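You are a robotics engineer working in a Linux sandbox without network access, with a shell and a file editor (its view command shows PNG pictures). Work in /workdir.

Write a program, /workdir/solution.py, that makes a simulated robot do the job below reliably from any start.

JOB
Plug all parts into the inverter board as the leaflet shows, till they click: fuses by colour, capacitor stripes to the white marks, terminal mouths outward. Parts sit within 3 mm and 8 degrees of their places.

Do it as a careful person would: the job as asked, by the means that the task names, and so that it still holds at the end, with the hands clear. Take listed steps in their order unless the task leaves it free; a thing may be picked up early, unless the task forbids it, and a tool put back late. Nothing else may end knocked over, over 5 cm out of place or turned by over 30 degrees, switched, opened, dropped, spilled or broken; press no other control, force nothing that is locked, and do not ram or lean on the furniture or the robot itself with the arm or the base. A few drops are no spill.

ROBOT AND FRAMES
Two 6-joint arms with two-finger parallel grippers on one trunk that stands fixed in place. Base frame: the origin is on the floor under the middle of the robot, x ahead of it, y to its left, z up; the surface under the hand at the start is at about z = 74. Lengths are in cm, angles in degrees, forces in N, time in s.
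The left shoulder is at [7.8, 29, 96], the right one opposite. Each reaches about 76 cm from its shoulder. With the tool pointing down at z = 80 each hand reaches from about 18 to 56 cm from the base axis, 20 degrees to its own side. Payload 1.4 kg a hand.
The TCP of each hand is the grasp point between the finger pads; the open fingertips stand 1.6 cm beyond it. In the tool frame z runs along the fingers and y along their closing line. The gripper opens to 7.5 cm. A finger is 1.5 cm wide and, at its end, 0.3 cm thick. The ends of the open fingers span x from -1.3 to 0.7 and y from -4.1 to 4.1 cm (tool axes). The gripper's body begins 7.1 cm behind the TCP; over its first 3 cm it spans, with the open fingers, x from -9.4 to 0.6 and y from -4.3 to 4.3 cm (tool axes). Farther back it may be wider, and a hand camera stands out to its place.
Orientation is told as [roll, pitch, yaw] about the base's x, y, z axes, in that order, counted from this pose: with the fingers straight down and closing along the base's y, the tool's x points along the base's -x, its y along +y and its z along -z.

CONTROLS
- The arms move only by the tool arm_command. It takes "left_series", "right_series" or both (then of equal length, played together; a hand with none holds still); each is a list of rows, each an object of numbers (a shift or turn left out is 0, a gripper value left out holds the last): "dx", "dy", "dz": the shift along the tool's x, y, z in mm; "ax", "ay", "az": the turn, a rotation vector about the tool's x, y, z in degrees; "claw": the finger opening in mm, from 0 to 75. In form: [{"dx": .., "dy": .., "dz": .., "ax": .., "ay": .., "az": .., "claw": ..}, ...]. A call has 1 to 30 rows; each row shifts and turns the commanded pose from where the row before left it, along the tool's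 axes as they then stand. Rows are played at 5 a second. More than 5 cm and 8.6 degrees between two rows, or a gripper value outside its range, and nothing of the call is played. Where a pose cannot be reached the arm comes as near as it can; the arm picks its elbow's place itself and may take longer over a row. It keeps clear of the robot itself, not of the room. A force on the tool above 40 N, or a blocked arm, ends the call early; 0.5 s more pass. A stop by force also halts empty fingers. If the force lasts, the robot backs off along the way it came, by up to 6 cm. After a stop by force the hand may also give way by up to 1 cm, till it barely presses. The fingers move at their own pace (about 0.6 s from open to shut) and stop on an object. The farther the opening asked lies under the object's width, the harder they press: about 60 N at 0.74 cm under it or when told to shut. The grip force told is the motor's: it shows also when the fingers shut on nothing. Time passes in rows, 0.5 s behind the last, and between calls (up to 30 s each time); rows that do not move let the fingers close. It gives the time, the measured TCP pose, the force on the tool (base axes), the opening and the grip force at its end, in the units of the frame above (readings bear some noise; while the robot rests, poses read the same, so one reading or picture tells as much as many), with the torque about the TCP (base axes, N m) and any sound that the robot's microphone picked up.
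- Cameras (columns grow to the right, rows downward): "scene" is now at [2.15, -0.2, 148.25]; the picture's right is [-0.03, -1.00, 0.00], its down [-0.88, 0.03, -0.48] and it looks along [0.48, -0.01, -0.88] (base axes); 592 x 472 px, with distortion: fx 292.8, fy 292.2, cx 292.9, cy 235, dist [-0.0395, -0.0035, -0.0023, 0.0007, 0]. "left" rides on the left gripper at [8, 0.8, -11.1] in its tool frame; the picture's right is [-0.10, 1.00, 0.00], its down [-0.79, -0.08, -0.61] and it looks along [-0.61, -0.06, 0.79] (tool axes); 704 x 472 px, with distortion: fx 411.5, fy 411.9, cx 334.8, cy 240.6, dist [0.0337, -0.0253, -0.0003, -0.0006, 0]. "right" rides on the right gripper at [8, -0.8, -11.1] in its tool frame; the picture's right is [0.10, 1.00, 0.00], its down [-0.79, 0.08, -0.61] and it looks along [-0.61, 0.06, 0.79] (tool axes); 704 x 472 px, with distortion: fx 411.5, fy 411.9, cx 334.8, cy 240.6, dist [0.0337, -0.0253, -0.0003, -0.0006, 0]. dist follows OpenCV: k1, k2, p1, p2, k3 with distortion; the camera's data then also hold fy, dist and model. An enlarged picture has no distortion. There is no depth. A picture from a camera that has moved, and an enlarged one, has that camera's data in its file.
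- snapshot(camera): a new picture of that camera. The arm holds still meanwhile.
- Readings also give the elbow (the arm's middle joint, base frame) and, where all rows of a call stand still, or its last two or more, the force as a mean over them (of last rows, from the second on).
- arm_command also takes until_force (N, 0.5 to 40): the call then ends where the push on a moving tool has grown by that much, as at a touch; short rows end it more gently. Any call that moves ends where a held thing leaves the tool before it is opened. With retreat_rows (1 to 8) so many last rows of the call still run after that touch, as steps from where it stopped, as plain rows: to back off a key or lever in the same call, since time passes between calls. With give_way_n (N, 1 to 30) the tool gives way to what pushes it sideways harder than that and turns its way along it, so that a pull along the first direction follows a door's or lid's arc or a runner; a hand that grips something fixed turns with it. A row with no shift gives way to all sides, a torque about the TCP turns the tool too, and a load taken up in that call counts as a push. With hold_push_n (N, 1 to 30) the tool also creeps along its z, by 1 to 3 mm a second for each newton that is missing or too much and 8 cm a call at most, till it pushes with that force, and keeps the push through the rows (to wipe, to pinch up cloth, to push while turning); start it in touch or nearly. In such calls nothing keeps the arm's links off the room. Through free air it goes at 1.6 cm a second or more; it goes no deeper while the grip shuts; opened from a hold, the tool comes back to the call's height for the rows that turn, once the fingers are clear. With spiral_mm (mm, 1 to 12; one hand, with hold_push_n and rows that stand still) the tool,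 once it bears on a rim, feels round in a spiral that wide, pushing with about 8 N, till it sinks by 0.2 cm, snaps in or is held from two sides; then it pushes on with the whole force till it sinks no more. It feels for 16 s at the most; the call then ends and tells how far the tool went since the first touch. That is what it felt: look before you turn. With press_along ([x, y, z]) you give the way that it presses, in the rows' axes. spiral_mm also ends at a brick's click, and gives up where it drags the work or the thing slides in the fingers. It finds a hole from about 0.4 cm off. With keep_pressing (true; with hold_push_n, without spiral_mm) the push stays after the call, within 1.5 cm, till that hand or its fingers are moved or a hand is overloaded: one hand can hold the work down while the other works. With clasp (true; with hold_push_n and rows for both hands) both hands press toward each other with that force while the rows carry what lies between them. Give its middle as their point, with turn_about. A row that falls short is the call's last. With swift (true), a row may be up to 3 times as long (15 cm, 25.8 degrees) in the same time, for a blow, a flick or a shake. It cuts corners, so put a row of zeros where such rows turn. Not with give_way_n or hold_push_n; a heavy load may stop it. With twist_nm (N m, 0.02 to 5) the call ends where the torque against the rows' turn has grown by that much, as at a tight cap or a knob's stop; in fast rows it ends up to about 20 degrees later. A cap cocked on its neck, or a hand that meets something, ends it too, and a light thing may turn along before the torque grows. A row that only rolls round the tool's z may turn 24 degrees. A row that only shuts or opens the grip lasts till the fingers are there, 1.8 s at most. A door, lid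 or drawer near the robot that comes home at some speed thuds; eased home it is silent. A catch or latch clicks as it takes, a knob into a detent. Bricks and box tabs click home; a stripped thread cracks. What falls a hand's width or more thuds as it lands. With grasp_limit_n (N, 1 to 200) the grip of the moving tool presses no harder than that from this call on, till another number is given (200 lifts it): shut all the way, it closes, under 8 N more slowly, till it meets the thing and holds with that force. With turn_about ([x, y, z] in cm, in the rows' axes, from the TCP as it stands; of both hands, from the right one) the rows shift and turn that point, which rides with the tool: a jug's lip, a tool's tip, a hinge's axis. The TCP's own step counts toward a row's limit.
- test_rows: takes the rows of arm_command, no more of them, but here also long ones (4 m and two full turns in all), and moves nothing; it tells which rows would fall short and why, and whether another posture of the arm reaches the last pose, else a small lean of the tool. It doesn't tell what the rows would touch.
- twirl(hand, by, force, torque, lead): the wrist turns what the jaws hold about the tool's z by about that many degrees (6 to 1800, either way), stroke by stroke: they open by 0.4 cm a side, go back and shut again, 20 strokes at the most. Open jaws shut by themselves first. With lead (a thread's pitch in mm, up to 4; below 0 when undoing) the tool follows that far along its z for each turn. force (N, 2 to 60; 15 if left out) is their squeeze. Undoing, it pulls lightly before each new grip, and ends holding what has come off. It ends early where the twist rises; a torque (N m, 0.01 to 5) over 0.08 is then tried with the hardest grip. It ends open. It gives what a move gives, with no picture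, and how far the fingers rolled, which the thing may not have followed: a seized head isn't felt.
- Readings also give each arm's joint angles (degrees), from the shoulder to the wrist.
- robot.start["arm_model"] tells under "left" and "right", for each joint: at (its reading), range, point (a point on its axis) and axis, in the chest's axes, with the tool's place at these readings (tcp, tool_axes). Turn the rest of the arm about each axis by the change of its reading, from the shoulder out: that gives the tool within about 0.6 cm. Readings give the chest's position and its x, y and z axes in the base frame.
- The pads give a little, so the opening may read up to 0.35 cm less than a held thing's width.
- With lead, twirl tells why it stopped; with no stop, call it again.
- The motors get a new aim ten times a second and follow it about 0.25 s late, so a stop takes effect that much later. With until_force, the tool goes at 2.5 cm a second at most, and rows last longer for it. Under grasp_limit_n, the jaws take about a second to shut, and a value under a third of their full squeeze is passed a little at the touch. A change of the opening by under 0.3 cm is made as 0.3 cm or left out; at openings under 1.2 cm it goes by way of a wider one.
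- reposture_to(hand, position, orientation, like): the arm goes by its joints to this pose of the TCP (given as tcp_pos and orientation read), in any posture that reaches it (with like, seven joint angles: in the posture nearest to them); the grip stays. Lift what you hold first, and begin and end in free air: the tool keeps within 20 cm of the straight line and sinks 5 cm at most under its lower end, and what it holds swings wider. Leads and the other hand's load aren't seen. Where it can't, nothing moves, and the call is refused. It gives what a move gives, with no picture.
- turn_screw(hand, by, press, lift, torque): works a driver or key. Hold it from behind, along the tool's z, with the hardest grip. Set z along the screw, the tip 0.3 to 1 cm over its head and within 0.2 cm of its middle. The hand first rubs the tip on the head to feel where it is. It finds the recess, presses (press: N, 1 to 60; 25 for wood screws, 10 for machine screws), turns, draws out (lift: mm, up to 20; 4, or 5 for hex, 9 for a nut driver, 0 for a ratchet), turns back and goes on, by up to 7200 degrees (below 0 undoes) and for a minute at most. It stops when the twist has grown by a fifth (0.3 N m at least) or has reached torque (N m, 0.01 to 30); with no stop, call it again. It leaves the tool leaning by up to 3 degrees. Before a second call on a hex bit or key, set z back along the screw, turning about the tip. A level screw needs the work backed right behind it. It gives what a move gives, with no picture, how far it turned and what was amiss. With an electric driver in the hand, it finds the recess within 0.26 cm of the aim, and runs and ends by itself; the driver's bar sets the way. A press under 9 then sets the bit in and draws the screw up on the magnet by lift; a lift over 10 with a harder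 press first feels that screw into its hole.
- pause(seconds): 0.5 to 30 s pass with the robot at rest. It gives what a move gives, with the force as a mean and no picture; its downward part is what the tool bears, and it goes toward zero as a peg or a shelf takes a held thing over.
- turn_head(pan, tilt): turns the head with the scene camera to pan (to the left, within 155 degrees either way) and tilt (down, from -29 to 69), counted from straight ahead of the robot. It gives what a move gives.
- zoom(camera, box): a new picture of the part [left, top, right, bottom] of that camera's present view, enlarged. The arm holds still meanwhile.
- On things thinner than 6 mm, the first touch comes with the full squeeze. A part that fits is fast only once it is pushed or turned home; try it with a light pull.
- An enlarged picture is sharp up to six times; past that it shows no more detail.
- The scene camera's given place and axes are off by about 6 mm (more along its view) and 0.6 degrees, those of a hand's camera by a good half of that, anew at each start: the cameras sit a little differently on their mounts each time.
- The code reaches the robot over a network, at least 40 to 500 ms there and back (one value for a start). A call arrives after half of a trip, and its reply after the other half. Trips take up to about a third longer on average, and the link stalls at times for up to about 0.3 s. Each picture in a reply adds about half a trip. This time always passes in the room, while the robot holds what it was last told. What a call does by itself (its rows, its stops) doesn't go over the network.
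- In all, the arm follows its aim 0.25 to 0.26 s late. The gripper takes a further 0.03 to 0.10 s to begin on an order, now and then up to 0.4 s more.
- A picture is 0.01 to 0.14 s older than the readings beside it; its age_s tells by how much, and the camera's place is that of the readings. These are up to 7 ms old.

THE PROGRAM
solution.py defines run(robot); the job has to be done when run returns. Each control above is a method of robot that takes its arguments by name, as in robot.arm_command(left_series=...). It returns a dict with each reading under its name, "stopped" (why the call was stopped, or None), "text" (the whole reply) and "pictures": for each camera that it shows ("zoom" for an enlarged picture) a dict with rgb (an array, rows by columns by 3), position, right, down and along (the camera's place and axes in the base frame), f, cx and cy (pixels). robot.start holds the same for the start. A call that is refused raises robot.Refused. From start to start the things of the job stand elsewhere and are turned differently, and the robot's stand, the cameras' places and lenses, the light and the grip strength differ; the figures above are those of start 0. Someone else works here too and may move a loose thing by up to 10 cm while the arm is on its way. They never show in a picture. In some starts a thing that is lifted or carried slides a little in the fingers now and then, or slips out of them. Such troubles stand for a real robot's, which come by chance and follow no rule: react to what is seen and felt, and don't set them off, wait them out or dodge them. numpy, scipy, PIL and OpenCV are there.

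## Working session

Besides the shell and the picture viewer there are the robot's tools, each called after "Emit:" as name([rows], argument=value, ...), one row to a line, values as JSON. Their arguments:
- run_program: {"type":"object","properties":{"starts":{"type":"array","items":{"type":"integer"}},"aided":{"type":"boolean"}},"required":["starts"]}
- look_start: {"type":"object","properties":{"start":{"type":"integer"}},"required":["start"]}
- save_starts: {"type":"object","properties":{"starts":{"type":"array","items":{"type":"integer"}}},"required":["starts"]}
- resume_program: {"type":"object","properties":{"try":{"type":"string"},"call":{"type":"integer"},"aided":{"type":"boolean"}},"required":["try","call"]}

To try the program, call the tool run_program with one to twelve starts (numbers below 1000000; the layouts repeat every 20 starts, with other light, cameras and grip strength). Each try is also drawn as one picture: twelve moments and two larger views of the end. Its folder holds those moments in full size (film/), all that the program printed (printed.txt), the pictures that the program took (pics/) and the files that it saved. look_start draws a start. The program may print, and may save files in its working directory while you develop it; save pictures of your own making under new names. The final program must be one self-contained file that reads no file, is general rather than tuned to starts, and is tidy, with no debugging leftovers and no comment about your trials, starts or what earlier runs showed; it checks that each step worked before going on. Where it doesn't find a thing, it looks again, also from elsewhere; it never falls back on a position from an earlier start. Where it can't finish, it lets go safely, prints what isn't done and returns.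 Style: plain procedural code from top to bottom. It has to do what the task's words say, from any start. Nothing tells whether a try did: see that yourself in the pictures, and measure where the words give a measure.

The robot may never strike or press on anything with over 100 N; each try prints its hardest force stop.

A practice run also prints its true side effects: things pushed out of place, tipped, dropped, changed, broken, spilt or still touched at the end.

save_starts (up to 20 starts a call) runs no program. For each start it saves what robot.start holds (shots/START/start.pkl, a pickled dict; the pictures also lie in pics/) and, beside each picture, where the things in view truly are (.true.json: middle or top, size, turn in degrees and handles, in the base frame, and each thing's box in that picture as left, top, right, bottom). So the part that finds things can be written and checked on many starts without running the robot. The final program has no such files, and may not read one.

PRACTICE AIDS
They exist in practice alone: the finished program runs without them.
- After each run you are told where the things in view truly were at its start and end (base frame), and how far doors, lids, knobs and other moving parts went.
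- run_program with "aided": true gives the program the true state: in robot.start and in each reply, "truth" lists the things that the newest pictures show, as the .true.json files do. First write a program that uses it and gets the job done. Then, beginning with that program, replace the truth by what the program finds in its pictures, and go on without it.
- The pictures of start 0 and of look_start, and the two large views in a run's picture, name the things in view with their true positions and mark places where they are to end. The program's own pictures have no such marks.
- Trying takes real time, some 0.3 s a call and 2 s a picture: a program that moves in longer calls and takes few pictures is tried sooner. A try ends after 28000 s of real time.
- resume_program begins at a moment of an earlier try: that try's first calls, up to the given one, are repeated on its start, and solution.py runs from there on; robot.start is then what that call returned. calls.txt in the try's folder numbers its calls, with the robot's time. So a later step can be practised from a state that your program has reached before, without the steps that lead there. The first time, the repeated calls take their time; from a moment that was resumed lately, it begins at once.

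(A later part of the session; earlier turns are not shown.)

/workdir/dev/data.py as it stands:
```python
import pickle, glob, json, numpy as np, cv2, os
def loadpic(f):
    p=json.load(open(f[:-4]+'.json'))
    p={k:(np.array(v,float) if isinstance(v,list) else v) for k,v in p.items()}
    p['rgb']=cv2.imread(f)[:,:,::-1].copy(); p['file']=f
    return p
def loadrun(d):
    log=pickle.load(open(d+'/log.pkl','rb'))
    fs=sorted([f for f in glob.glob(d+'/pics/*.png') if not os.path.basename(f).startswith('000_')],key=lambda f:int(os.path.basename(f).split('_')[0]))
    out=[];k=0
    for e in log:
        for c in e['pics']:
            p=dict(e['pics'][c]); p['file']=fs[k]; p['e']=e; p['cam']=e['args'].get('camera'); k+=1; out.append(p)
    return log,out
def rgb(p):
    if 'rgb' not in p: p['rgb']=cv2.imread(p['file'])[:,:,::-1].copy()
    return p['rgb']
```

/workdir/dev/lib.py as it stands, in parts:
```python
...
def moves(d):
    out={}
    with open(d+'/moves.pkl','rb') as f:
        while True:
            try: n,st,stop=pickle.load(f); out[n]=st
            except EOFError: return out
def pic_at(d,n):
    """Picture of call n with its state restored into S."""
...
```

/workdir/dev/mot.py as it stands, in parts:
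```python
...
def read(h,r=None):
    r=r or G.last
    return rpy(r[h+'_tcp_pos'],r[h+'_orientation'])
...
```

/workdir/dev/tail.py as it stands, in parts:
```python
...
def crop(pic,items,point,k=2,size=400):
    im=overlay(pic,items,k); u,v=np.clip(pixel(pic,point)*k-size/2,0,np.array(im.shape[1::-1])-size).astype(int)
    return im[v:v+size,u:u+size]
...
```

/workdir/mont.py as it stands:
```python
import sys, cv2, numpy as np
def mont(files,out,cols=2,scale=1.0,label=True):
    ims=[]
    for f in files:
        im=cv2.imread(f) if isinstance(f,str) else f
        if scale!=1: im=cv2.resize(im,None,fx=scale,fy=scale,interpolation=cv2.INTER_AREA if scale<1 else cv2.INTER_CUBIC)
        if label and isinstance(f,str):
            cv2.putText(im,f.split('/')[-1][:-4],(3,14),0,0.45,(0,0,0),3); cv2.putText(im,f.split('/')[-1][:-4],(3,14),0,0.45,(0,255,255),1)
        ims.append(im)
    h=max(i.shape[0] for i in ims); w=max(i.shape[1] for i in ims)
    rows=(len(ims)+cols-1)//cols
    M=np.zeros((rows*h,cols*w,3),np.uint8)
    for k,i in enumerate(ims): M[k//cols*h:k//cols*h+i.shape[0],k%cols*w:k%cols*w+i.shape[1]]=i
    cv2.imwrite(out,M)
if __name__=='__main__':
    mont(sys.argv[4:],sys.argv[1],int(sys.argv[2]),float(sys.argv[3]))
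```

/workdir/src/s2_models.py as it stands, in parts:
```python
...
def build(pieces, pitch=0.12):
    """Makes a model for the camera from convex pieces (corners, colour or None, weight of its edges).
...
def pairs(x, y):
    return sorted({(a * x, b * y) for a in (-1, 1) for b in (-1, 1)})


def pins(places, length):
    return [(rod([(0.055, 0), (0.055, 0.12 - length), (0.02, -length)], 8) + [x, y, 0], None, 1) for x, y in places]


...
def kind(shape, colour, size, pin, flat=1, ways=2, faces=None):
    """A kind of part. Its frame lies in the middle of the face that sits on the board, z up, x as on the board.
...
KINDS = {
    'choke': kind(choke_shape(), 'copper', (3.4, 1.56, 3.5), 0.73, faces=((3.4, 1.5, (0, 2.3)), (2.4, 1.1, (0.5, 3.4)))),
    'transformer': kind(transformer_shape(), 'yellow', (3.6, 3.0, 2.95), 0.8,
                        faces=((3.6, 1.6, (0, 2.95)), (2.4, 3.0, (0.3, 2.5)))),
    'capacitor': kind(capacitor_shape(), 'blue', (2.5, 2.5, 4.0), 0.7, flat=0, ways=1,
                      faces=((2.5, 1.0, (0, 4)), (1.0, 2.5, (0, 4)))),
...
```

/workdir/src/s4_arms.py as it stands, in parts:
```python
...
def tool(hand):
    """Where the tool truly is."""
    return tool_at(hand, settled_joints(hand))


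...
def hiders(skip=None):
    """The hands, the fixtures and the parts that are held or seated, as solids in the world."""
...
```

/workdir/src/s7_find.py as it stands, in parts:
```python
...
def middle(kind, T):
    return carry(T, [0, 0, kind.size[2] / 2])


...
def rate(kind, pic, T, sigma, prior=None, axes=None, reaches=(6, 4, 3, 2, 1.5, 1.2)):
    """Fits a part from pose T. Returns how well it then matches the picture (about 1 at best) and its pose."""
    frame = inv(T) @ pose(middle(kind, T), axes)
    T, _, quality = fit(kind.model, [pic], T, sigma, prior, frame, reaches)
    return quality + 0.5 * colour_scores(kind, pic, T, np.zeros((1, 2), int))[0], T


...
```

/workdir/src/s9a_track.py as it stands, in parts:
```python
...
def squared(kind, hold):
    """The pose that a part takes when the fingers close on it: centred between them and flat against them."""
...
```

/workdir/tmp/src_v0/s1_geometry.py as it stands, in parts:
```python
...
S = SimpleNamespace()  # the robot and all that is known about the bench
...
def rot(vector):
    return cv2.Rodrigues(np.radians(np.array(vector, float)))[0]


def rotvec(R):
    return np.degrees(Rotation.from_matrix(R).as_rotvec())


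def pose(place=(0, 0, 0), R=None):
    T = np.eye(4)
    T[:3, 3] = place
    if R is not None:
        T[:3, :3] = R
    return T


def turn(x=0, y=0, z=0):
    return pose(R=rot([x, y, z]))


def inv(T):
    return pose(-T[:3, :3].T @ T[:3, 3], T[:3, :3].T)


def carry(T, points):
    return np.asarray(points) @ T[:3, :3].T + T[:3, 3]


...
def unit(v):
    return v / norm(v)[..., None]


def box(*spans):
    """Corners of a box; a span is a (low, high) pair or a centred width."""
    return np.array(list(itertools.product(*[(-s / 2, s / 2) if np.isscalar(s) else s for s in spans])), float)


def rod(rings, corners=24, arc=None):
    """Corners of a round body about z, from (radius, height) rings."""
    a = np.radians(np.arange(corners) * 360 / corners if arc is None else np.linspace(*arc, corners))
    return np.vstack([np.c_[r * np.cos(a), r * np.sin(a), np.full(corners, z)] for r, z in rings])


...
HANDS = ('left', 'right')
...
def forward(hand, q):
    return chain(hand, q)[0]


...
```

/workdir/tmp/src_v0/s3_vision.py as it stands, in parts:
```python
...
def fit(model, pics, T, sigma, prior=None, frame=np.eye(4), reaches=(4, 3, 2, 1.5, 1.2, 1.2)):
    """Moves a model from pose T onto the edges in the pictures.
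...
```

```bash
cd /workdir; export OMP_NUM_THREADS=1; head -c 600 runs/014_start0/calls.txt; echo; cat > tmp/r1.py <<'E'
exec(open('/workdir/dev/lib.py').read())
rows=[]
for d in sorted(glob.glob('/workdir/runs/014_start*')):
    M=moves(d); ks=sorted(M)
    for h in HANDS:
        seq=[(k,)+M[k][h] for k in ks]
        seq=[s for i,s in enumerate(seq) if i==0 or abs(s[2]-seq[i-1][2]).max()>.01]
        for a,b,c in zip(seq,seq[1:],seq[2:]):
            d1=b[1]-a[1]; d2=c[1]-b[1]; l1=b[2]-b[1]; l2=c[2]-c[1]
            if abs(d2).max()>14 or max(abs(l1).max(),abs(l2).max())>2.4: continue
            z=forward(h,c[1])[2,3]-forward(h,b[1])[2,3]
            for j in range(6):
                if abs(d1[j])>.8 and abs(d2[j])>.3 and l1[j]*l2[j]>0 and d2[j]*l2[j]>0 and d1[j]*l1[j]>0: rows.append((j,abs(l1[j]),abs(l2[j]),abs(d1[j]),abs(d2[j]),c[1][2],np.sign(l2[j])))
R=np.array(rows)
for j in range(6):
    for nm,m in (('small prev',R[:,3]<14),('large prev',R[:,3]>=14)):
        r=R[(R[:,0]==j)&m&(R[:,5]>45)]
        if len(r)>4: print(j,nm,len(r),'mean',r[:,1:3].mean(0),'sd',r[:,1:3].std(0),'slope %.2f'%np.polyfit(r[:,1],r[:,2],1)[0],'sd diff %.2f'%(r[:,2]-r[:,1]).std())
E
python3 tmp/r1.py; grep -h "close_in" runs/014_start*/out.txt | cut -c1-80 | awk 'NR%2' | head -40
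```

```text
1 0.9 s reposture_to
2 4.4 s arm_command
3 5.3 s reposture_to
4 8.7 s arm_command
5 9.9 s turn_head
6 10.2 s snapshot
7 10.5 s zoom
8 13.6 s snapshot
9 13.9 s snapshot
10 14.2 s zoom
11 14.5 s zoom
12 14.8 s zoom
13 15.2 s zoom
14 23.8 s arm_command
15 24.0 s snapshot
16 29.4 s arm_command
17 29.6 s snapshot
18 33.4 s arm_command
19 33.7 s snapshot
20 37.7 s arm_command
21 38.0 s snapshot
22 46.0 s arm_command
23 46.3 s snapshot
24 49.9 s arm_command
25 50.1 s snapshot
26 54.6 s arm_command
27 54.9 s snapshot
28 60.2 s arm_command
29 66.8 s arm_command
30 67.0 s snapshot
31 73.0 s arm_command

0 small prev 20 mean [0.64 0.62] sd [0.34 0.35] slope 0.97 sd diff 0.12
0 large prev 23 mean [0.51 0.56] sd [0.36 0.37] slope 0.91 sd diff 0.17
1 small prev 37 mean [1.12 1.22] sd [0.52 0.49] slope 0.80 sd diff 0.28
1 large prev 13 mean [1.08 1.33] sd [0.58 0.62] slope 0.56 sd diff 0.59
2 small prev 63 mean [0.9  0.84] sd [0.45 0.39] slope 0.56 sd diff 0.35
2 large prev 38 mean [0.82 0.78] sd [0.43 0.32] slope 0.38 sd diff 0.38
3 small prev 56 mean [0.87 0.85] sd [0.43 0.39] slope 0.27 sd diff 0.49
3 large prev 48 mean [0.9  1.14] sd [0.39 0.46] slope 0.24 sd diff 0.54
4 small prev 20 mean [0.7  0.65] sd [0.24 0.18] slope 0.18 sd diff 0.26
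4 large prev 22 mean [0.73 0.74] sd [0.35 0.35] slope 0.79 sd diff 0.23
5 small prev 17 mean [0.77 0.63] sd [0.22 0.25] slope -0.11 sd diff 0.35
5 large prev 36 mean [0.7  0.58] sd [0.25 0.23] slope 0.28 sd diff 0.28
[67 164s]   close_in [0.16 .07 -.35 -.35 .29 -.12] F=[-2  1  2]
[76 181s]   close_in [0.11 .09 -.28 -.28 .01 .08] F=[1 1 1]
[91 223s]   close_in [0.08 .10 .12 -.19 .10 -.09] F=[0 0 2]
[113 279s]   close_in [0.61 -1.23 -.39 1.84 1.56 -.53] F=[-5  8  5]
[136 338s]   close_in [0.08 .10 .02 -.03 .08 .02] F=[ 0 -1  2]
[162 406s]   close_in [0.10 -.01 .01 -.12 .11 .06] F=[ 1 -1  3]
[176 442s]   close_in [-.06 -.05 -.11 .16 .04 -.03] F=[-3 -1  0]
[190 478s]   close_in [-.23 -.14 -.19 .06 .08 -.13] F=[ 3  0 -1]
[211 536s]   close_in [0.21 -.48 -.28 .23 .34 -.50] F=[-2  2  3]
[234 596s]   close_in [-.20 -.07 -.12 .05 .11 .26] F=[1 0 2]
[277 701s]   close_in [-.22 -.07 -.18 .10 -.14 .01] F=[-1  0  2]
[287 724s]   close_in [-.20 .04 .09 -.22 -.42 .30] F=[ 8 -1 -1]
[315 797s]   close_in [0.19 -.35 -.03 .40 .10 -.35] F=[-1  3  3]
[337 851s]   close_in [0.21 .07 -.15 -.04 .39 -.45] F=[-10  -4   3]
[348 876s]   close_in [0.31 -.04 -.15 .01 .54 -.39] F=[-6  5  4]
[362 915s]   close_in [0.09 .03 .03 .05 -.14 .03] F=[0 0 3]
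[393 1013s]   close_in [0.02 -.14 -.01 .22 -.22 .32] F=[0 1 3]
[403 1034s]   close_in [0.16 .20 -.01 -.23 .53 .17] F=[-1  1 -4]
[70 170s]   close_in [-.29 .28 -.43 -.39 -.19 .30] F=[-8  3  2]
[78 185s]   close_in [-.06 .04 -.32 -.01 -.15 -.16] F=[-9  3  2]
[88 208s]   close_in [0.12 .83 -.27 -1.28 .26 1.63] F=[-3 -8  6]
[114 286s]   close_in [-.04 -.15 -.13 -.11 -.25 .11] F=[0 1 2]
[140 359s]   close_in [0.04 -.03 -.14 -.01 -.16 .07] F=[0 2 3]
[165 427s]   close_in [0.03 -.03 -.02 .30 -.02 .09] F=[-1  0  2]
[189 488s]   close_in [-.07 -.03 -.29 .17 -.01 .24] F=[-11  -3   2]
[197 504s]   close_in [-.13 -.25 -.31 .47 -.47 .14] F=[-12  -3   0]
[205 518s]   close_in [-.47 -.28 -.54 .71 -.57 -.03] F=[-7 -2  1]
[217 556s]   close_in [0.11 .07 .03 -.03 .00 -.25] F=[0 1 3]
[227 578s]   close_in [0.07 .15 .01 -.16 -.04 -.06] F=[-2  3  1]
[248 631s]   close_in [-.07 -.05 -.04 .01 -.30 -.02] F=[2 1 0]
[280 702s]   close_in [-.20 -.14 -.09 .10 -.27 -.01] F=[1 1 2]
[299 740s]   close_in [-.34 -.24 -.19 .36 -.39 -.25] F=[-12   0   2]
[312 809s]   close_in [-.83 .75 -.32 -.95 -.80 .44] F=[ 4  0 -1]
[326 848s]   close_in [-.62 .56 -.59 -.65 -.73 .19] F=[1 0 1]
[334 870s]   close_in [-.34 .56 -.74 -.37 -.61 -.15] F=[ 3 -1 -1]
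[348 908s]   close_in [-.76 .71 -.74 -1.05 -.98 .15] F=[0 0 2]
[364 952s]   close_in [-.10 -.02 -.19 -.20 -.09 .25] F=[-6  8  2]
[387 1048s]   close_in [-.78 -.29 -.90 -.16 -1.18 .12] F=[1 1 2]
[401 1090s]   close_in [-.17 -.10 -.36 .01 .22 -.34] F=[-1 -4  2]
[409 1112s]   close_in [-.41 -.33 -.54 -.01 -.59 -.08] F=[0 1 2]
```

```bash
cd /workdir; export OMP_NUM_THREADS=1; grep -h "held choke" runs/014_start*/out.txt | cut -c1-130 | awk 'NR%3==1' | head -16; rm -f tmp/m.png; python3 mont.py tmp/m.png 4 0.9 $(for s in 0 1 2 3; do grep "held choke" runs/014_start$s/out.txt | awk -v s=$s 'NR==1||NR==4{n=substr($1,2); printf "runs/014_start%d/o%04d_held.jpg ",s,n}'; done)
```

```text
[80 187s]   held choke gap 2.95 0.88 [-.06 -.06 -.09 -.01 .25 -.03] rival 0.89 [-.00 -.02 .01 .14 -.01 .00]
[96 234s]   held choke gap 3.28 0.46 [-.00 .02 -.01 -.10 .06 .05] rival 0.41 [0.00 -.23 .21 -3.97 .07 .06]
[128 317s]   held choke gap 3.24 0.54 [-.01 .05 -.05 .06 .10 .08] rival 0.56 [0.00 .07 .04 .17 .04 .03]
[152 375s]   held choke gap 3.28 0.59 [-.01 .07 -.07 .14 .18 .17] rival 0.67 [-.02 .11 .07 1.37 .07 -.01]
[167 416s]   held choke gap 3.28 0.46 [0.00 .01 -.01 .05 -.03 -.05] rival 0.47 [-.01 .24 .07 9.87 .07 .07]
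[81 188s]   held choke gap 3.29 0.78 [-.02 .01 -.07 .59 .03 .08] rival 0.78 [0.00 .03 -.04 .64 -.04 .04]
[106 261s]   held choke gap 3.27 0.48 [-.02 -.00 .01 -.03 -.14 -.11] rival 0.47 [0.02 .33 .10 13 .01 .02]
[130 327s]   held choke gap 3.27 0.65 [-.00 -.01 .01 .07 .16 .13] rival 0.67 [-.00 .07 .05 .83 -.00 .00]
[145 368s]   held choke gap 3.27 0.54 [0.01 -.00 .01 .10 .01 .01] rival 0.53 [-.01 .20 .04 7.20 .04 .04]
[168 431s]   held choke gap 3.27 0.66 [0.00 -.04 .04 .04 -.06 -.05] rival 0.66 [-.00 -.05 -.04 .21 -.01 -.00]
[182 468s]   held choke gap 3.27 0.52 [-.02 .03 -.03 -.10 .11 .08] rival 0.54 [0.02 -.25 -.01 -12 -.05 -.04]
[102 240s]   held choke gap 3.26 0.73 [-.02 -.04 .05 .01 .04 .04] rival 0.75 [-.00 .06 .04 .77 .02 .03]
[127 297s]   held choke gap 3.26 0.53 [-.01 -.00 .00 -.05 .04 .04] rival 0.52 [-.00 -.02 -.01 -.71 -.02 -.02]
[151 348s]   held choke gap 3.27 0.73 [0.00 .01 -.03 .12 .05 .03] rival 0.73 [0.01 -.04 -.04 .28 .01 .01]
[176 406s]   held choke gap 3.26 0.57 [0.03 -.01 .00 .13 .07 .07] rival 0.61 [0.02 -.13 -.11 .28 .01 .01]
[219 505s]   held choke gap 3.26 0.73 [0.02 .00 -.02 .02 -.14 -.13] rival 0.71 [-.00 -.08 -.06 -.23 .00 -.00]
```

View /workdir/tmp/m.png

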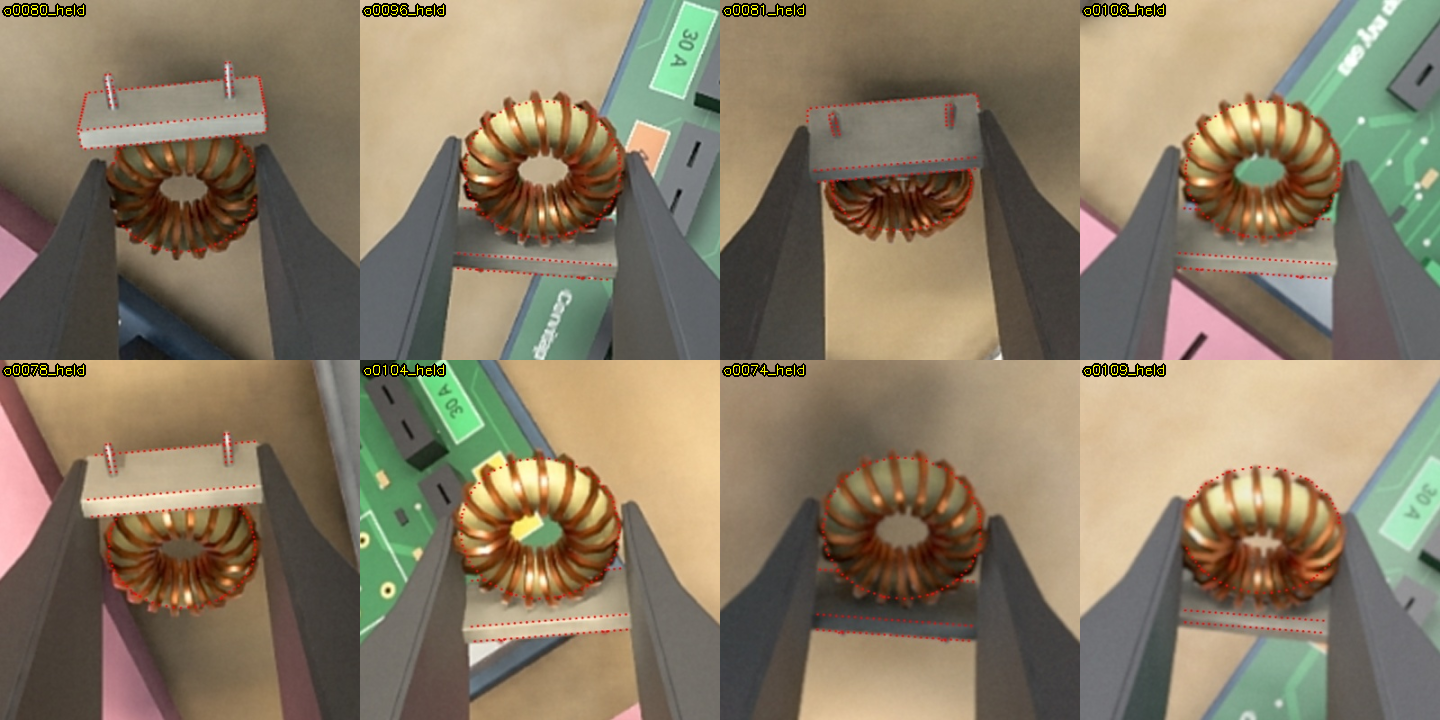

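```bash
cd /workdir; export OMP_NUM_THREADS=1; cat > tmp/r2.py <<'E'
exec(open('/workdir/dev/lib.py').read())
V=[]
for s,n in ((0,80),(0,96),(1,81),(1,106),(2,78),(2,104),(3,74),(3,102),(0,128),(2,127)):
    try: p=pic_at('/workdir/runs/014_start%d'%s,n)
    except Exception as e: print(s,n,e); continue
    part=[q for q in S.parts if q.name=='choke'][0]
    if part.hand!=p['camera']: continue
    p['hiders']=hiders(part); A=tool(part.hand)
    T=rate(part.kind,p,A@squared(part.kind,part.hold),[.2,.07,.2,.6,2,.6],axes=A[:3,:3])[1]
    V.append((p,T,A,dict(S.balance)))
pickle.dump(V,open('tmp/chokeviews.pkl','wb'))
def shape(R,rc,rw,th,z0,ph,N=18,wc=.4,ww=.4):
    P=[(box(3.4, 1.53, (0, 0.39)), 'white', 1)]+pins(pairs(1.1, 0), 0.73)
    def ring(r,a,t): return carry(pose([0,0,z0])@turn(y=a)@pose([R,0,0]),rod([(r,h) for h in t],12))
    for a in ph+np.arange(N)*360/N:
        P+=[(np.vstack([ring(rc,a,[0]),ring(rc,a+360/N,[0])]),'copper',wc),(ring(rw,a,[-th/2,th/2]),'copper',ww)]
    return P
def score(x,N=18):
    m=build(shape(*x,N)); q=[]
    for p,T,A,_ in V: q.append(fit(m,[p],T,[.1,.05,.1,.6,2,.6],frame=inv(T)@pose(middle(KINDS['choke'],T),A[:3,:3]),reaches=(3,2,1.5,1.2))[2])
    return np.mean(q)
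for N in (16,18,20):
    print(N,[round(score([1.08,.40,.52,.13,1.95,ph*360/N],N),3) for ph in (0,.25,.5,.75)])
E
time python3 tmp/r2.py
```

```text
16 [np.float64(0.41), np.float64(0.403), np.float64(0.4), np.float64(0.408)]
18 [np.float64(0.417), np.float64(0.403), np.float64(0.401), np.float64(0.409)]
20 [np.float64(0.402), np.float64(0.404), np.float64(0.405), np.float64(0.405)]
real	0m11.293s
user	0m10.261s
sys	0m0.940s
```

```bash
cd /workdir; export OMP_NUM_THREADS=1; cat > tmp/r3.py <<'E'
exec(open('/workdir/dev/lib.py').read())
V=pickle.load(open('tmp/chokeviews.pkl','rb'))
src=open('tmp/r2.py').read(); exec(src[src.index('def shape'):src.index('for N in')])
m=build(shape(1.08,.40,.52,.13,1.95,0))
ims=[]
for p,T,A,_ in [V[1],V[4],V[5]]:
    ims.append(np.vstack([crop(p,it,carry(T,[0,0,1.7]),k=4,size=440) for it in ([],[(m,T)])]))
cv2.imwrite('tmp/m.png',np.hstack(ims))
E
python3 tmp/r3.py
```

```text
(no output)
```

View /workdir/tmp/m.png

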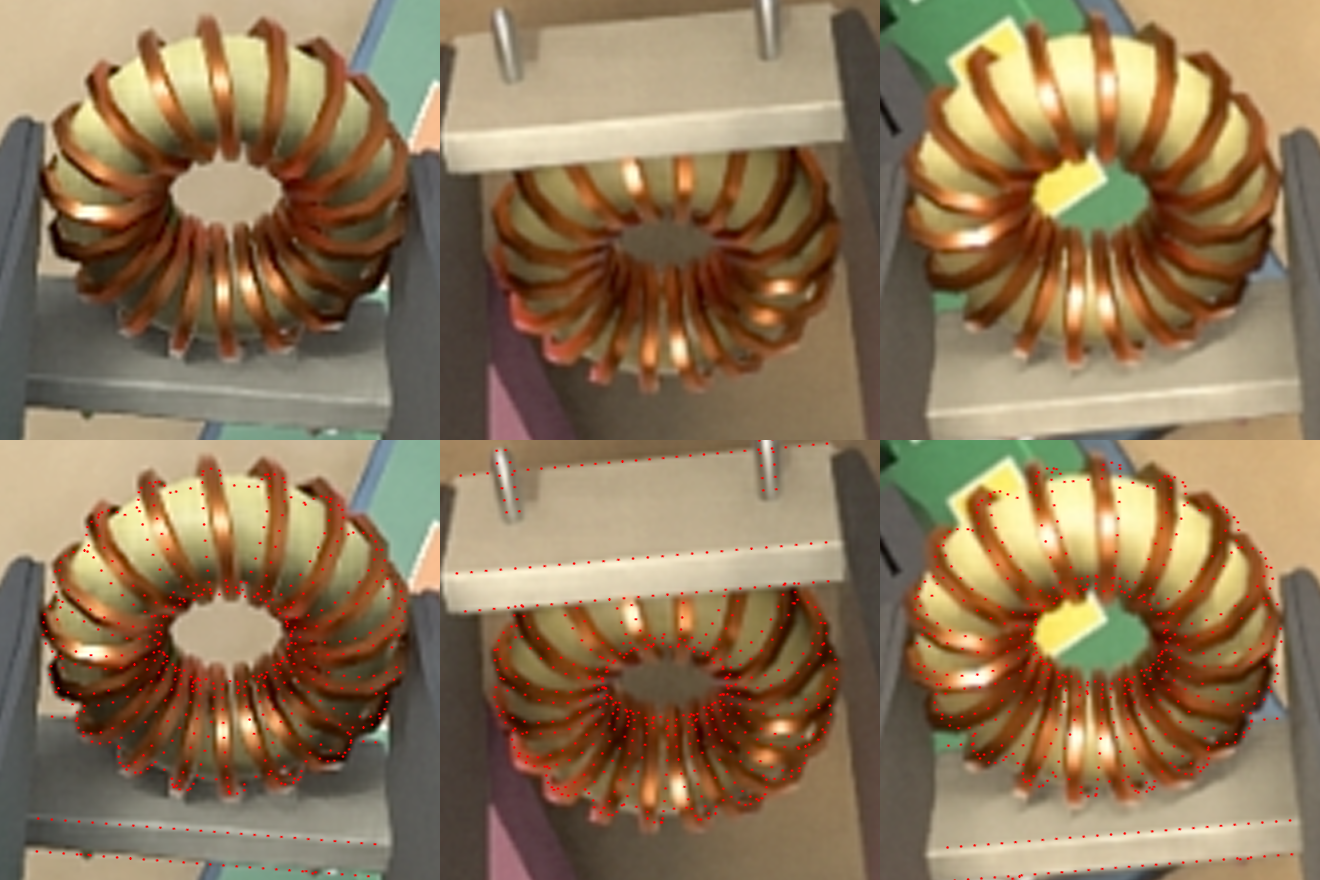

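```bash
cd /workdir; export OMP_NUM_THREADS=1; cat > tmp/r4.py <<'E'
exec(open('/workdir/dev/lib.py').read())
from scipy.optimize import minimize
V=pickle.load(open('tmp/chokeviews.pkl','rb'))
def model(ri,ro,b,z0,w=.7,N=16):
    tube=rod([(1,0)],12)*[(ro-ri)/2,b,0]+[(ri+ro)/2,0,0]
    P=[(box(3.4, 1.53, (0, 0.39)), 'white', 1)]+pins(pairs(1.1, 0), 0.73)
    for a in np.arange(N)*360/N:
        P+=[(np.vstack([carry(pose([0,0,z0])@turn(y=a+d),tube) for d in (0,360/N)]),'copper',w)]
    m=build(P); E=m.edges
    along=abs((unit(np.cross(E[:,:3]-[0,0,z0],[0,1,0]))*E[:,3:6]).sum(1))
    m.edges=E[(E[:,12]==1)|(along>.9)]
    return m
def fits(m):
    return [fit(m,[p],T,[.1,.05,.1,.6,2,.6],frame=inv(T)@pose(middle(KINDS['choke'],T),A[:3,:3]),reaches=(4,3,2,1.5,1.2)) for p,T,A,_ in V]
def score(x): return np.mean([f[2] for f in fits(model(*x))])
x=np.array([.55,1.5,.48,1.95]); best=score(x)
for step in (.06,.03,.015):
    for it in range(2):
        for k in range(4):
            for s in (-1,1):
                y=x.copy(); y[k]+=s*step; q=score(y)
                if q>best: best,x=q,y
    print(x.round(3).tolist(),best)
m=model(*x); F=fits(m); print([round(f[2],2) for f in F],len(m.edges))
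print([round(f[2],2) for f in fits(KINDS['choke'].model)])
for mm in (m,KINDS['choke'].model):
  print(np.array([np.sqrt(np.diag(np.linalg.inv(f[1][np.ix_([0,2,4],[0,2,4])]+1e-6*np.eye(3))))[2] for f in fits(mm)]))
cv2.imwrite('tmp/m.png',np.hstack([crop(V[i][0],[(m,F[i][0])],carry(V[i][1],[0,0,1.7]),k=3,size=360) for i in (1,2,4,6)]))
E
time python3 tmp/r4.py
```

```text
[0.43, 1.56, 0.6, 1.89] 0.48077163892344466
[0.43, 1.59, 0.54, 1.89] 0.4826400036556874
[0.43, 1.575, 0.525, 1.89] 0.4828499602007253
[np.float64(0.57), np.float64(0.44), np.float64(0.55), np.float64(0.39), np.float64(0.55), np.float64(0.48), np.float64(0.43), np.float64(0.45), np.float64(0.47)] 806
[np.float64(0.59), np.float64(0.45), np.float64(0.58), np.float64(0.35), np.float64(0.59), np.float64(0.47), np.float64(0.46), np.float64(0.46), np.float64(0.46)]
[0.67 2.13 0.72 2.43 0.65 2.   1.81 2.31 2.3 ]
[0.68 1.78 0.89 2.68 0.76 2.03 1.94 2.63 2.47]
real	0m17.845s
user	0m17.420s
sys	0m0.327s
```

View /workdir/tmp/m.png

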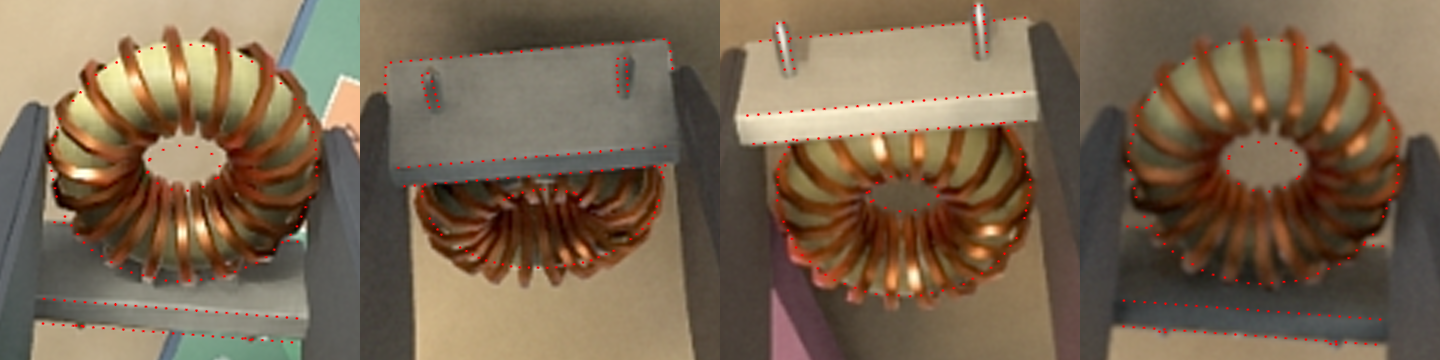

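```bash
cd /workdir; export OMP_NUM_THREADS=1; cat > tmp/r5.py <<'E'
import re,glob
for d in sorted(glob.glob('/workdir/runs/014_start*')):
    for l in open(d+'/out.txt'):
        m=re.match(r'\[(\d+) \d+s\]   held (.*) gap (\S+) (\S+) \[(.*?)\] rival (\S+) \[(.*?)\]',l)
        if m and (float(m[6])>float(m[4])+.05 or float(m[4])<.42): print(d[-1],m[1],m[2],m[4],'->',m[6],m[7])
E
python3 tmp/r5.py
```

```text
0 141 choke 0.53 -> 0.60 -.03 .22 .10 6.04 -.01 -.02
0 152 choke 0.59 -> 0.67 -.02 .11 .07 1.37 .07 -.01
0 154 choke 0.52 -> 0.59 0.01 -.13 .00 -7.11 .15 .17
0 206 transformer 0.63 -> 0.93 0.01 -.09 -.04 4.14 -.05 .03
0 292 capacitor 0.74 -> 0.81 -.03 .07 -.09 -.68 -.23 -.74
0 325 heat sink 0.77 -> 0.84 -.85 .01 .08 -.01 24 .04
0 327 heat sink 0.81 -> 0.87 -.14 -.01 -.00 .00 -.20 .01
0 376 driver 0.45 -> 0.75 -.56 .00 -.01 .17 15 -.37
0 378 driver 0.37 -> 0.55 -1.10 .05 -.20 -42 .05 -175
1 158 choke 0.42 -> 0.50 0.01 .12 .06 2.08 -.00 -.01
1 432 capacitor 0.70 -> 0.80 0.00 .00 .01 .20 .04 -30
2 196 choke 0.43 -> 0.72 -.01 .22 -.21 .30 .08 .09
3 109 choke 0.32 -> 0.41 -.02 -.20 .09 -2.31 -.01 .00
3 161 choke 0.41 -> 0.46 0.00 .61 .14 24 .03 .01
3 248 transformer 0.40 -> 0.46 0.10 -.47 -.03 .14 .03 24
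3 261 transformer 0.47 -> 0.54 -.01 -.16 .00 -5.46 .12 .05
3 348 capacitor 0.69 -> 0.91 -.09 -.00 .06 -.44 .77 -58
3 376 capacitor 0.76 -> 0.87 0.01 -.06 .01 -.39 -1.47 -121
3 388 capacitor 0.54 -> 0.67 -.27 .19 -.18 .51 1.87 -1.05
```

```bash
cd /workdir; export OMP_NUM_THREADS=1; grep -E "^\[(36[5-9]|37[0-9]|38[0-2]) " runs/014_start0/out.txt | cut -c1-190; rm -f tmp/m.png; python3 mont.py tmp/m.png 4 0.85 runs/014_start0/o03{72,74,76,78}_held.jpg runs/014_start0/o03{23,25,27}_held.jpg runs/014_start3/o0388_held.jpg 2>&1 | tail -1; ls runs/014_start0/o03[27]*
```

```text
[365 918s]   held driver gap 4.28 0.92 [-.01 -.06 .01 .27 -.11 .01] rival 0.94 [-.00 -.03 -.02 1.26 -.00 .03]
[365 918s] OPTIONS driver right direct 15.10 handover 2.85 limit 15.10
[367 924s]   held driver gap 4.28 0.83 [0.01 .01 .00 -.99 .08 .01] rival 0.84 [0.00 .02 .03 -.76 .03 .06]
[369 932s]   taker sees 0.83 [-.04 .05 .04 -1.30 .52 .33] q [21 38 91 63 62 74] [48 11 148 -40 69 -90]
[371 937s]   close_in [0.14 -.08 -.08 .14 .68 -.04] F=[-2  2  2]
[372 938s]   taken 1.12 of 1.16 F=[-2  4  4]
[376 945s]   held driver gap 1.12 0.45 [-.03 -.04 .02 .05 .19 .23] rival 0.75 [-.56 .00 -.01 .17 15 -.37]
[376 945s] OPTIONS driver left direct 1.63 handover None limit 15.10
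[378 950s]   held driver gap 1.12 0.37 [0.02 -.02 -.01 -.27 -.03 -.02] rival 0.55 [-1.10 .05 -.20 -42 .05 -175]
[378 950s]   seat [0.04 -.15 -.06 -.22 -.06 -.10] q [49 46 75 37 72 -37] lean 25.02
[378 950s]   lay at [36 16 78] up [1.00 .00 .00] lean 38.35
[382 971s] FETCH driver left cost 3.18 at [36 16 78] lean 10.00 w 1.16

runs/014_start0/o0321_held.jpg
runs/014_start0/o0323_held.jpg
runs/014_start0/o0325_held.jpg
runs/014_start0/o0327_held.jpg
runs/014_start0/o0329_held.jpg
runs/014_start0/o0376_held.jpg
runs/014_start0/o0378_held.jpg
```

View /workdir/tmp/m.png

```text
The path /workdir/tmp/m.png does not exist. Please provide a valid path.
```

```bash
cd /workdir; python3 mont.py tmp/m.png 4 0.85 runs/014_start0/o0369_taker.jpg runs/014_start0/o03{76,78}_held.jpg runs/014_start0/o03{21,23,25,27}_held.jpg runs/014_start3/o0388_held.jpg 2>&1 | tail -1; grep -E "^\[(32[0-9]) " runs/014_start0/out.txt | cut -c1-190
```

```text
[321 808s]   held heat sink gap 2.30 0.74 [0.06 -.01 .00 -.17 .10 -.03] rival 0.75 [0.02 -.00 -.01 -.02 -.03 .02]
[321 808s] OPTIONS heat sink left direct 5.25 handover None limit 12.11
[323 813s]   held heat sink gap 2.30 0.75 [0.06 -.00 -.02 .01 -.18 .03] rival 0.75 [0.02 -.00 -.01 .01 -.05 -.00]
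[323 813s]   seat [0.08 -.13 -.14 -.36 -.00 -.10] q [41 69 35 53 68 -45] lean 28.85
[325 817s]   held heat sink gap 2.30 0.77 [-.03 .01 .01 .10 -.04 -.02] rival 0.84 [-.85 .01 .08 -.01 24 .04]
[325 817s]  LAND 0 aim [0.00 .00] drift [0.00 .00] place [-1.01 .05 .29 -.57 25 .08] pin 0.80 read [-.93 .00 .21] u [-1.00 .07] F=[ 6 -3  9]
[327 820s]   held heat sink gap 2.30 0.81 [-.00 .00 -.00 .01 -.00 -.01] rival 0.87 [-.14 -.01 -.00 .00 -.20 .01]
[327 820s]   NO BOARD
[327 820s]  PRESS 12 place [-.93 -.09 -.23 -1.16 25 -.36] read [-.93 -.09 -.23] F=[ 0  2 15] False
[328 823s]   text: heard: snap
[329 823s]   held heat sink gap 2.30 0.88 [-.00 -.00 .00 .04 .01 .01] rival 0.84 [-.08 .00 -.42 .01 1.77 .00]
[329 823s]   NO BOARD
[329 823s]  PRESS 22 place [-1.18 -.44 -.69 -2.27 26 -.73] read [-1.18 -.44 -.69] F=[ 2 -1 21] True
```

View /workdir/tmp/m.png

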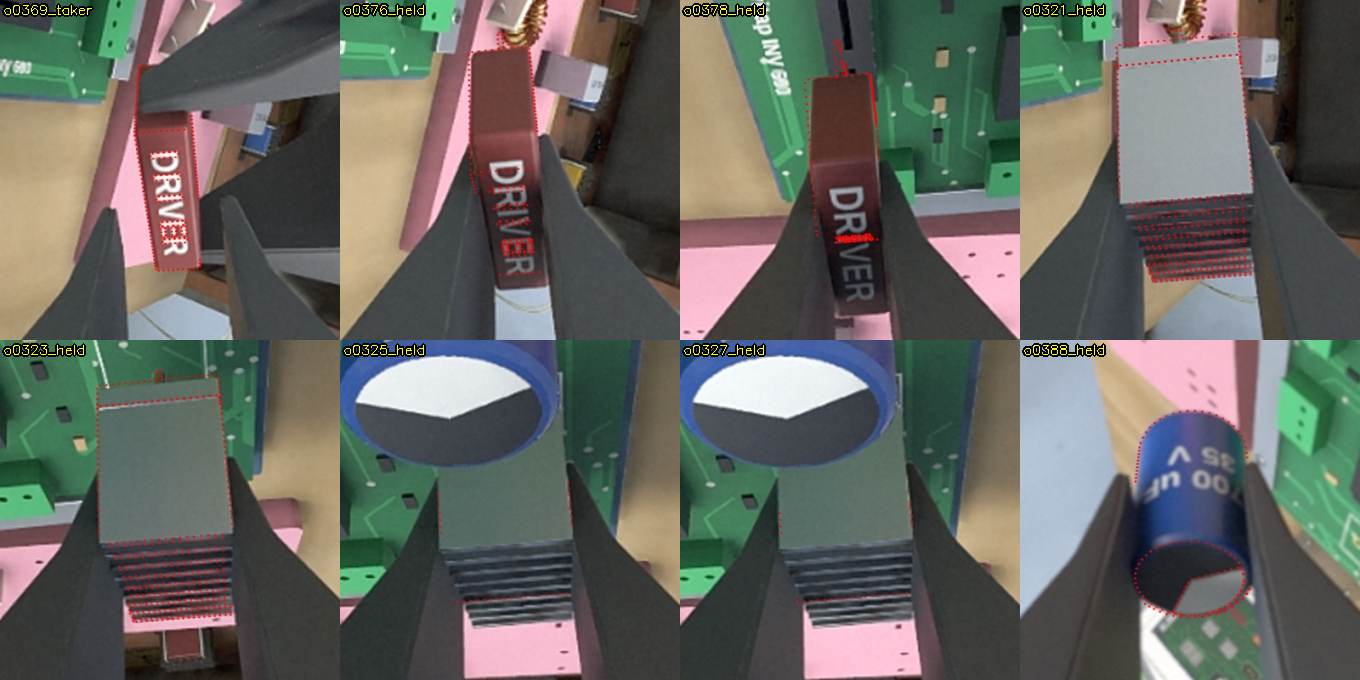

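```bash
cd /workdir; export OMP_NUM_THREADS=1; cat > tmp/r6.py <<'E'
exec(open('/workdir/dev/lib.py').read())
p=pic_at('/workdir/runs/014_start0',376)
part=[q for q in S.parts if q.hand][0]; kind=part.kind; A=tool(part.hand); p['hiders']=hiders(part)
c=middle(kind,part.hold); R=[]
for x in np.arange(-.9,1,.3):
  for z in np.arange(-.9,1,.45):
    for t in (-16,-8,0,8,16):
      for w in (0,180):
        H=pose(c+[x,0,z],rot([0,t,0]))@pose(-c)@part.hold@turn(z=w)
        s,T=rate(kind,p,A@H,[.3,.07,.3,.6,5,.6],axes=A[:3,:3]); H=inv(A)@T
        R.append((s,w,middle(kind,H)-c,rotvec(H[:3,:3]@rot([0,0,w])@part.hold[:3,:3].T),T))
R.sort(key=lambda r:-r[0])
for r in R[:40:4]: print('%.2f'%r[0],*r[1:4])
print(c,part.hold)
cv2.imwrite('tmp/m.png',np.hstack([crop(p,[(kind.model,T)],carry(A,c),k=3,size=500) for T in (A@part.hold,R[0][4])]))
E
time python3 tmp/r6.py
```

```text
0.77 0 [ 0.08 -0.04  0.15] [-0.08 -2.13 -0.12]
0.75 0 [ 0.24 -0.04 -0.01] [-0.15 14.98  0.17]
0.72 0 [ 0.08 -0.05  0.34] [-0.27 14.58  0.15]
0.69 180 [ 0.22 -0.03  0.1 ] [-0.03 16.96  0.01]
0.67 180 [ 0.08 -0.04  0.3 ] [ -0.   -12.99  -0.1 ]
0.66 180 [-0.15 -0.06  0.8 ] [ -0.31 -10.8   -0.17]
0.66 180 [ 0.07 -0.06  0.71] [-0.17 -4.57 -0.11]
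0.65 0 [ 0.53 -0.02 -0.38] [ 0.05 16.02  0.08]
0.64 180 [ 0.2  -0.03  0.15] [  0.09 -12.27  -0.06]
0.64 180 [-0.55 -0.05  0.81] [-0.17 -1.38  0.05]
[-0.28 -0.    1.09] [[-0.99  0.   -0.16 -0.05]
 [ 0.    1.   -0.    0.  ]
 [ 0.16  0.   -0.99  2.47]
 [ 0.    0.    0.    1.  ]]
real	0m9.799s
user	0m9.552s
sys	0m0.199s
```

View /workdir/tmp/m.png

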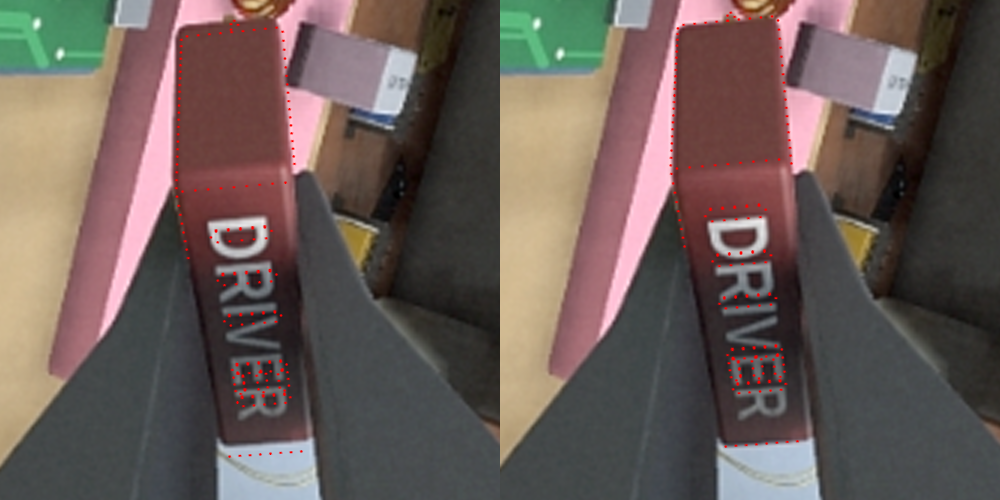

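```bash
cd /workdir; grep -h "text:" runs/01[0-4]_start*/out.txt | sed 's/^[^t]*text: //; s/[0-9][0-9.]*/N/g' | tr '|' '\n' | sed 's/^ *//; s/ *$//' | cut -c1-260 | sort | uniq -c | sort -rn | head -20; grep -h "TROUBLE" runs/014_start*/out.txt | cut -d']' -f2 | cut -c1-80 | sort | uniq -c | sort -rn; cat tmp/p1.py
```

```text
    162 right joints allow a turn about the tool's z of: [N, -N]
    147 stops so far: N, the hardest at N N
    125 left joints allow a turn about the tool's z of: [N, -N]
     85 left joints allow a turn about the tool's z of: [N, N]
     22 heard: snap
     13 the right tool went since the first touch: [N, N, N]
      7 the left tool went since the first touch: [N, N, N]
      4 the right tool went since the first touch: [N, N, -N]
      4 the left tool went since the first touch: [N, N, -N]
      3 right hand out of reach, approached as far as the arm can: row N (row N: the arm would meet the robot's body; short by N cm and N degrees)
      2 the right tool went since the first touch: [N, -N, -N]
      2 the left tool went since the first touch: [-N, N, -N]
      2 heard: pop
      1 the left tool went since the first touch: [N, -N, N]
      1 the left tool went since the first touch: [N, -N, -N]
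      1 the left tool went since the first touch: [-N, -N, -N]
      1 stopped in row N (right hand): it sank and bears again, or is held from two sides; the commanded pose is now the measured one
      1 stopped in row N (left hand): the force on the tool passed its limit at N N (the readings are from after the stop); the commanded pose is now the measured one
      1 stopped in row N (left hand): it sank and bears again, or is held from two sides; the commanded pose is now the measured one
      1 right joints allow a turn about the tool's z of: [N, N]
     11  TROUBLE the grip on the capacitor missed
      7  TROUBLE the right hand missed the choke
      4  TROUBLE the right hand missed the transformer
      4  TROUBLE the grip on the choke missed
      2  TROUBLE the right arm did not arrive
      2  TROUBLE the left hand missed the choke
      2  TROUBLE the grip on the transformer missed
      1  TROUBLE the transformer is not where it was
      1  TROUBLE the right hand missed the capacitor
      1  TROUBLE the left hand missed the driver
      1  TROUBLE the left hand missed the capacitor
      1  TROUBLE the left arm was stopped: stopped in row 3 (left hand): the force on th
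      1  TROUBLE no transformer is within reach
exec(open('/workdir/dev/lib.py').read())
import time
def mock(s):
    t=shot_truth(s); H=[q for q in t if q['name']=='parts holder']
    S.correction={h:CORRECTION_MEAN.copy() for h in HANDS}; S.misses=[]
    p=loadpic(glob.glob('/workdir/shots/%d/pics/*scene.png'%s)[0]); p['pose']=given_pose(p); p['hiders']=[]
    r,g,b=np.moveaxis(p['rgb'].astype(float),-1,0); green=cv2.morphologyEx(((g>1.35*r)&(g>1.1*b)).astype(np.uint8),cv2.MORPH_CLOSE,np.ones((5,5)))
    _,_,st,mid=cv2.connectedComponentsWithStats(green); c=ground(p,mid[1+st[1:,4].argmax()],BOARD_Z)
    cand=[pose([x,y,BOARD_Z],rot([0,0,-90])) for x in(37.5,42.5,47.5) for y in(-9.5,-4.5,.5,5.5)]
    S.board=max(cand,key=lambda T:edge_scores(BOARD,p,T,shift_grid(5,1),1).max()-norm(T[:3,3]-c)*.005)
    S.fixtures = [block(np.eye(4), (0, 200), 400, (0, TABLE_Z), name='bench'), STAND, block(S.board, 30.4, 17.8, (-2.2, -0.9), name='base'), block(S.board, 27, 16, (-2.2, 0), name='board')]
    S.fixtures += [block(S.board @ pose([x, 0, 0]), 1.5, 14, (-1, 0.3), name='clamp') for x in (-13.95, 13.95)]
    S.fixtures += [block(S.board @ pose([x, y, 0]), *SOCKETS[name.split()[-1]], (0, z), name='socket') for name, (x, y, z) in itertools.chain(*STEPS) if z]
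    for q in H: S.fixtures.append(block(pose(q['centre'],rot([0,0,q['yaw']])),12.4,28,1.4,name='holder'))
    bx,by=S.board[:2,3]
    S.fixtures.append(block(pose([bx+22,by,74])@turn(y=10),(0,14),36,(0,29),name='leaflet'))
    S.fixtures.append(block(pose([bx-8,by+43.5,74]),20,12,(0,2.4),name='thing'))
    S.bench=covered(box((bx-21,90),(-41,70),(0,)))
    S.parts=[SimpleNamespace(name=n,kind=KINDS[n],pose=T,hand=None,hold=None,seated=False,firm=True,laid=0) for n,T in named(t)]
def dry(s):
    mock(s); out=[]; t0=time.time(); G_=globals()
    def pick(part,take): part.hand,part.hold=take[1],inv(take[2]); out[-1]+=take[1][0]+'%d'%lean(part.pose@take[2]); S.w=take[3]
    def hand_over(part,seat,where): part.hand,part.hold=seat[1],inv(seat[2]); out[-1]+='H'; S.w=seat[3]
    def lay_down(part,seats): part.pose=plan_laying(part,seats,S.w); part.hand=None; part.laid+=1; out[-1]+='P>'
    def plug(part,target): part.hand,part.pose,part.seated=None,target,True; out[-1]+='/%d'%lean(target@inv(part.hold))
    G_.update(pick=pick,hand_over=hand_over,lay_down=lay_down,plug=plug,say=lambda *a:0,gap=lambda h:S.w-.08)
    for name,slot in itertools.chain(*STEPS):
        target=S.board@pose(slot); ps=[p for p in S.parts if p.name==name and not p.seated]
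        if not ps: continue
        seats=all_seatings(ps[0],target); out.append(name[:4]+':'); where=[p.pose[:2,3].round() for p in ps]
        try:
            for n in range(9):
                part=held_by('left') or held_by('right')
                pass_on(part,target,seats) if part else fetch(name,seats)
                if any(p.seated and p.pose is target for p in S.parts): break
            else: raise Trouble('loop')
        except Trouble as e:
            out[-1]+='FAIL(%s %s)'%(e,where); p=ps[0]; p.hand,p.pose,p.seated=None,target,True; S.parts=[q for q in S.parts if q.pose is not None]
    print(s,S.board[:2,3],'%.0fs'%(time.time()-t0),' '.join(out),flush=True)
if __name__=='__main__':
    for s in map(int,sys.argv[1:]): dry(s)
```

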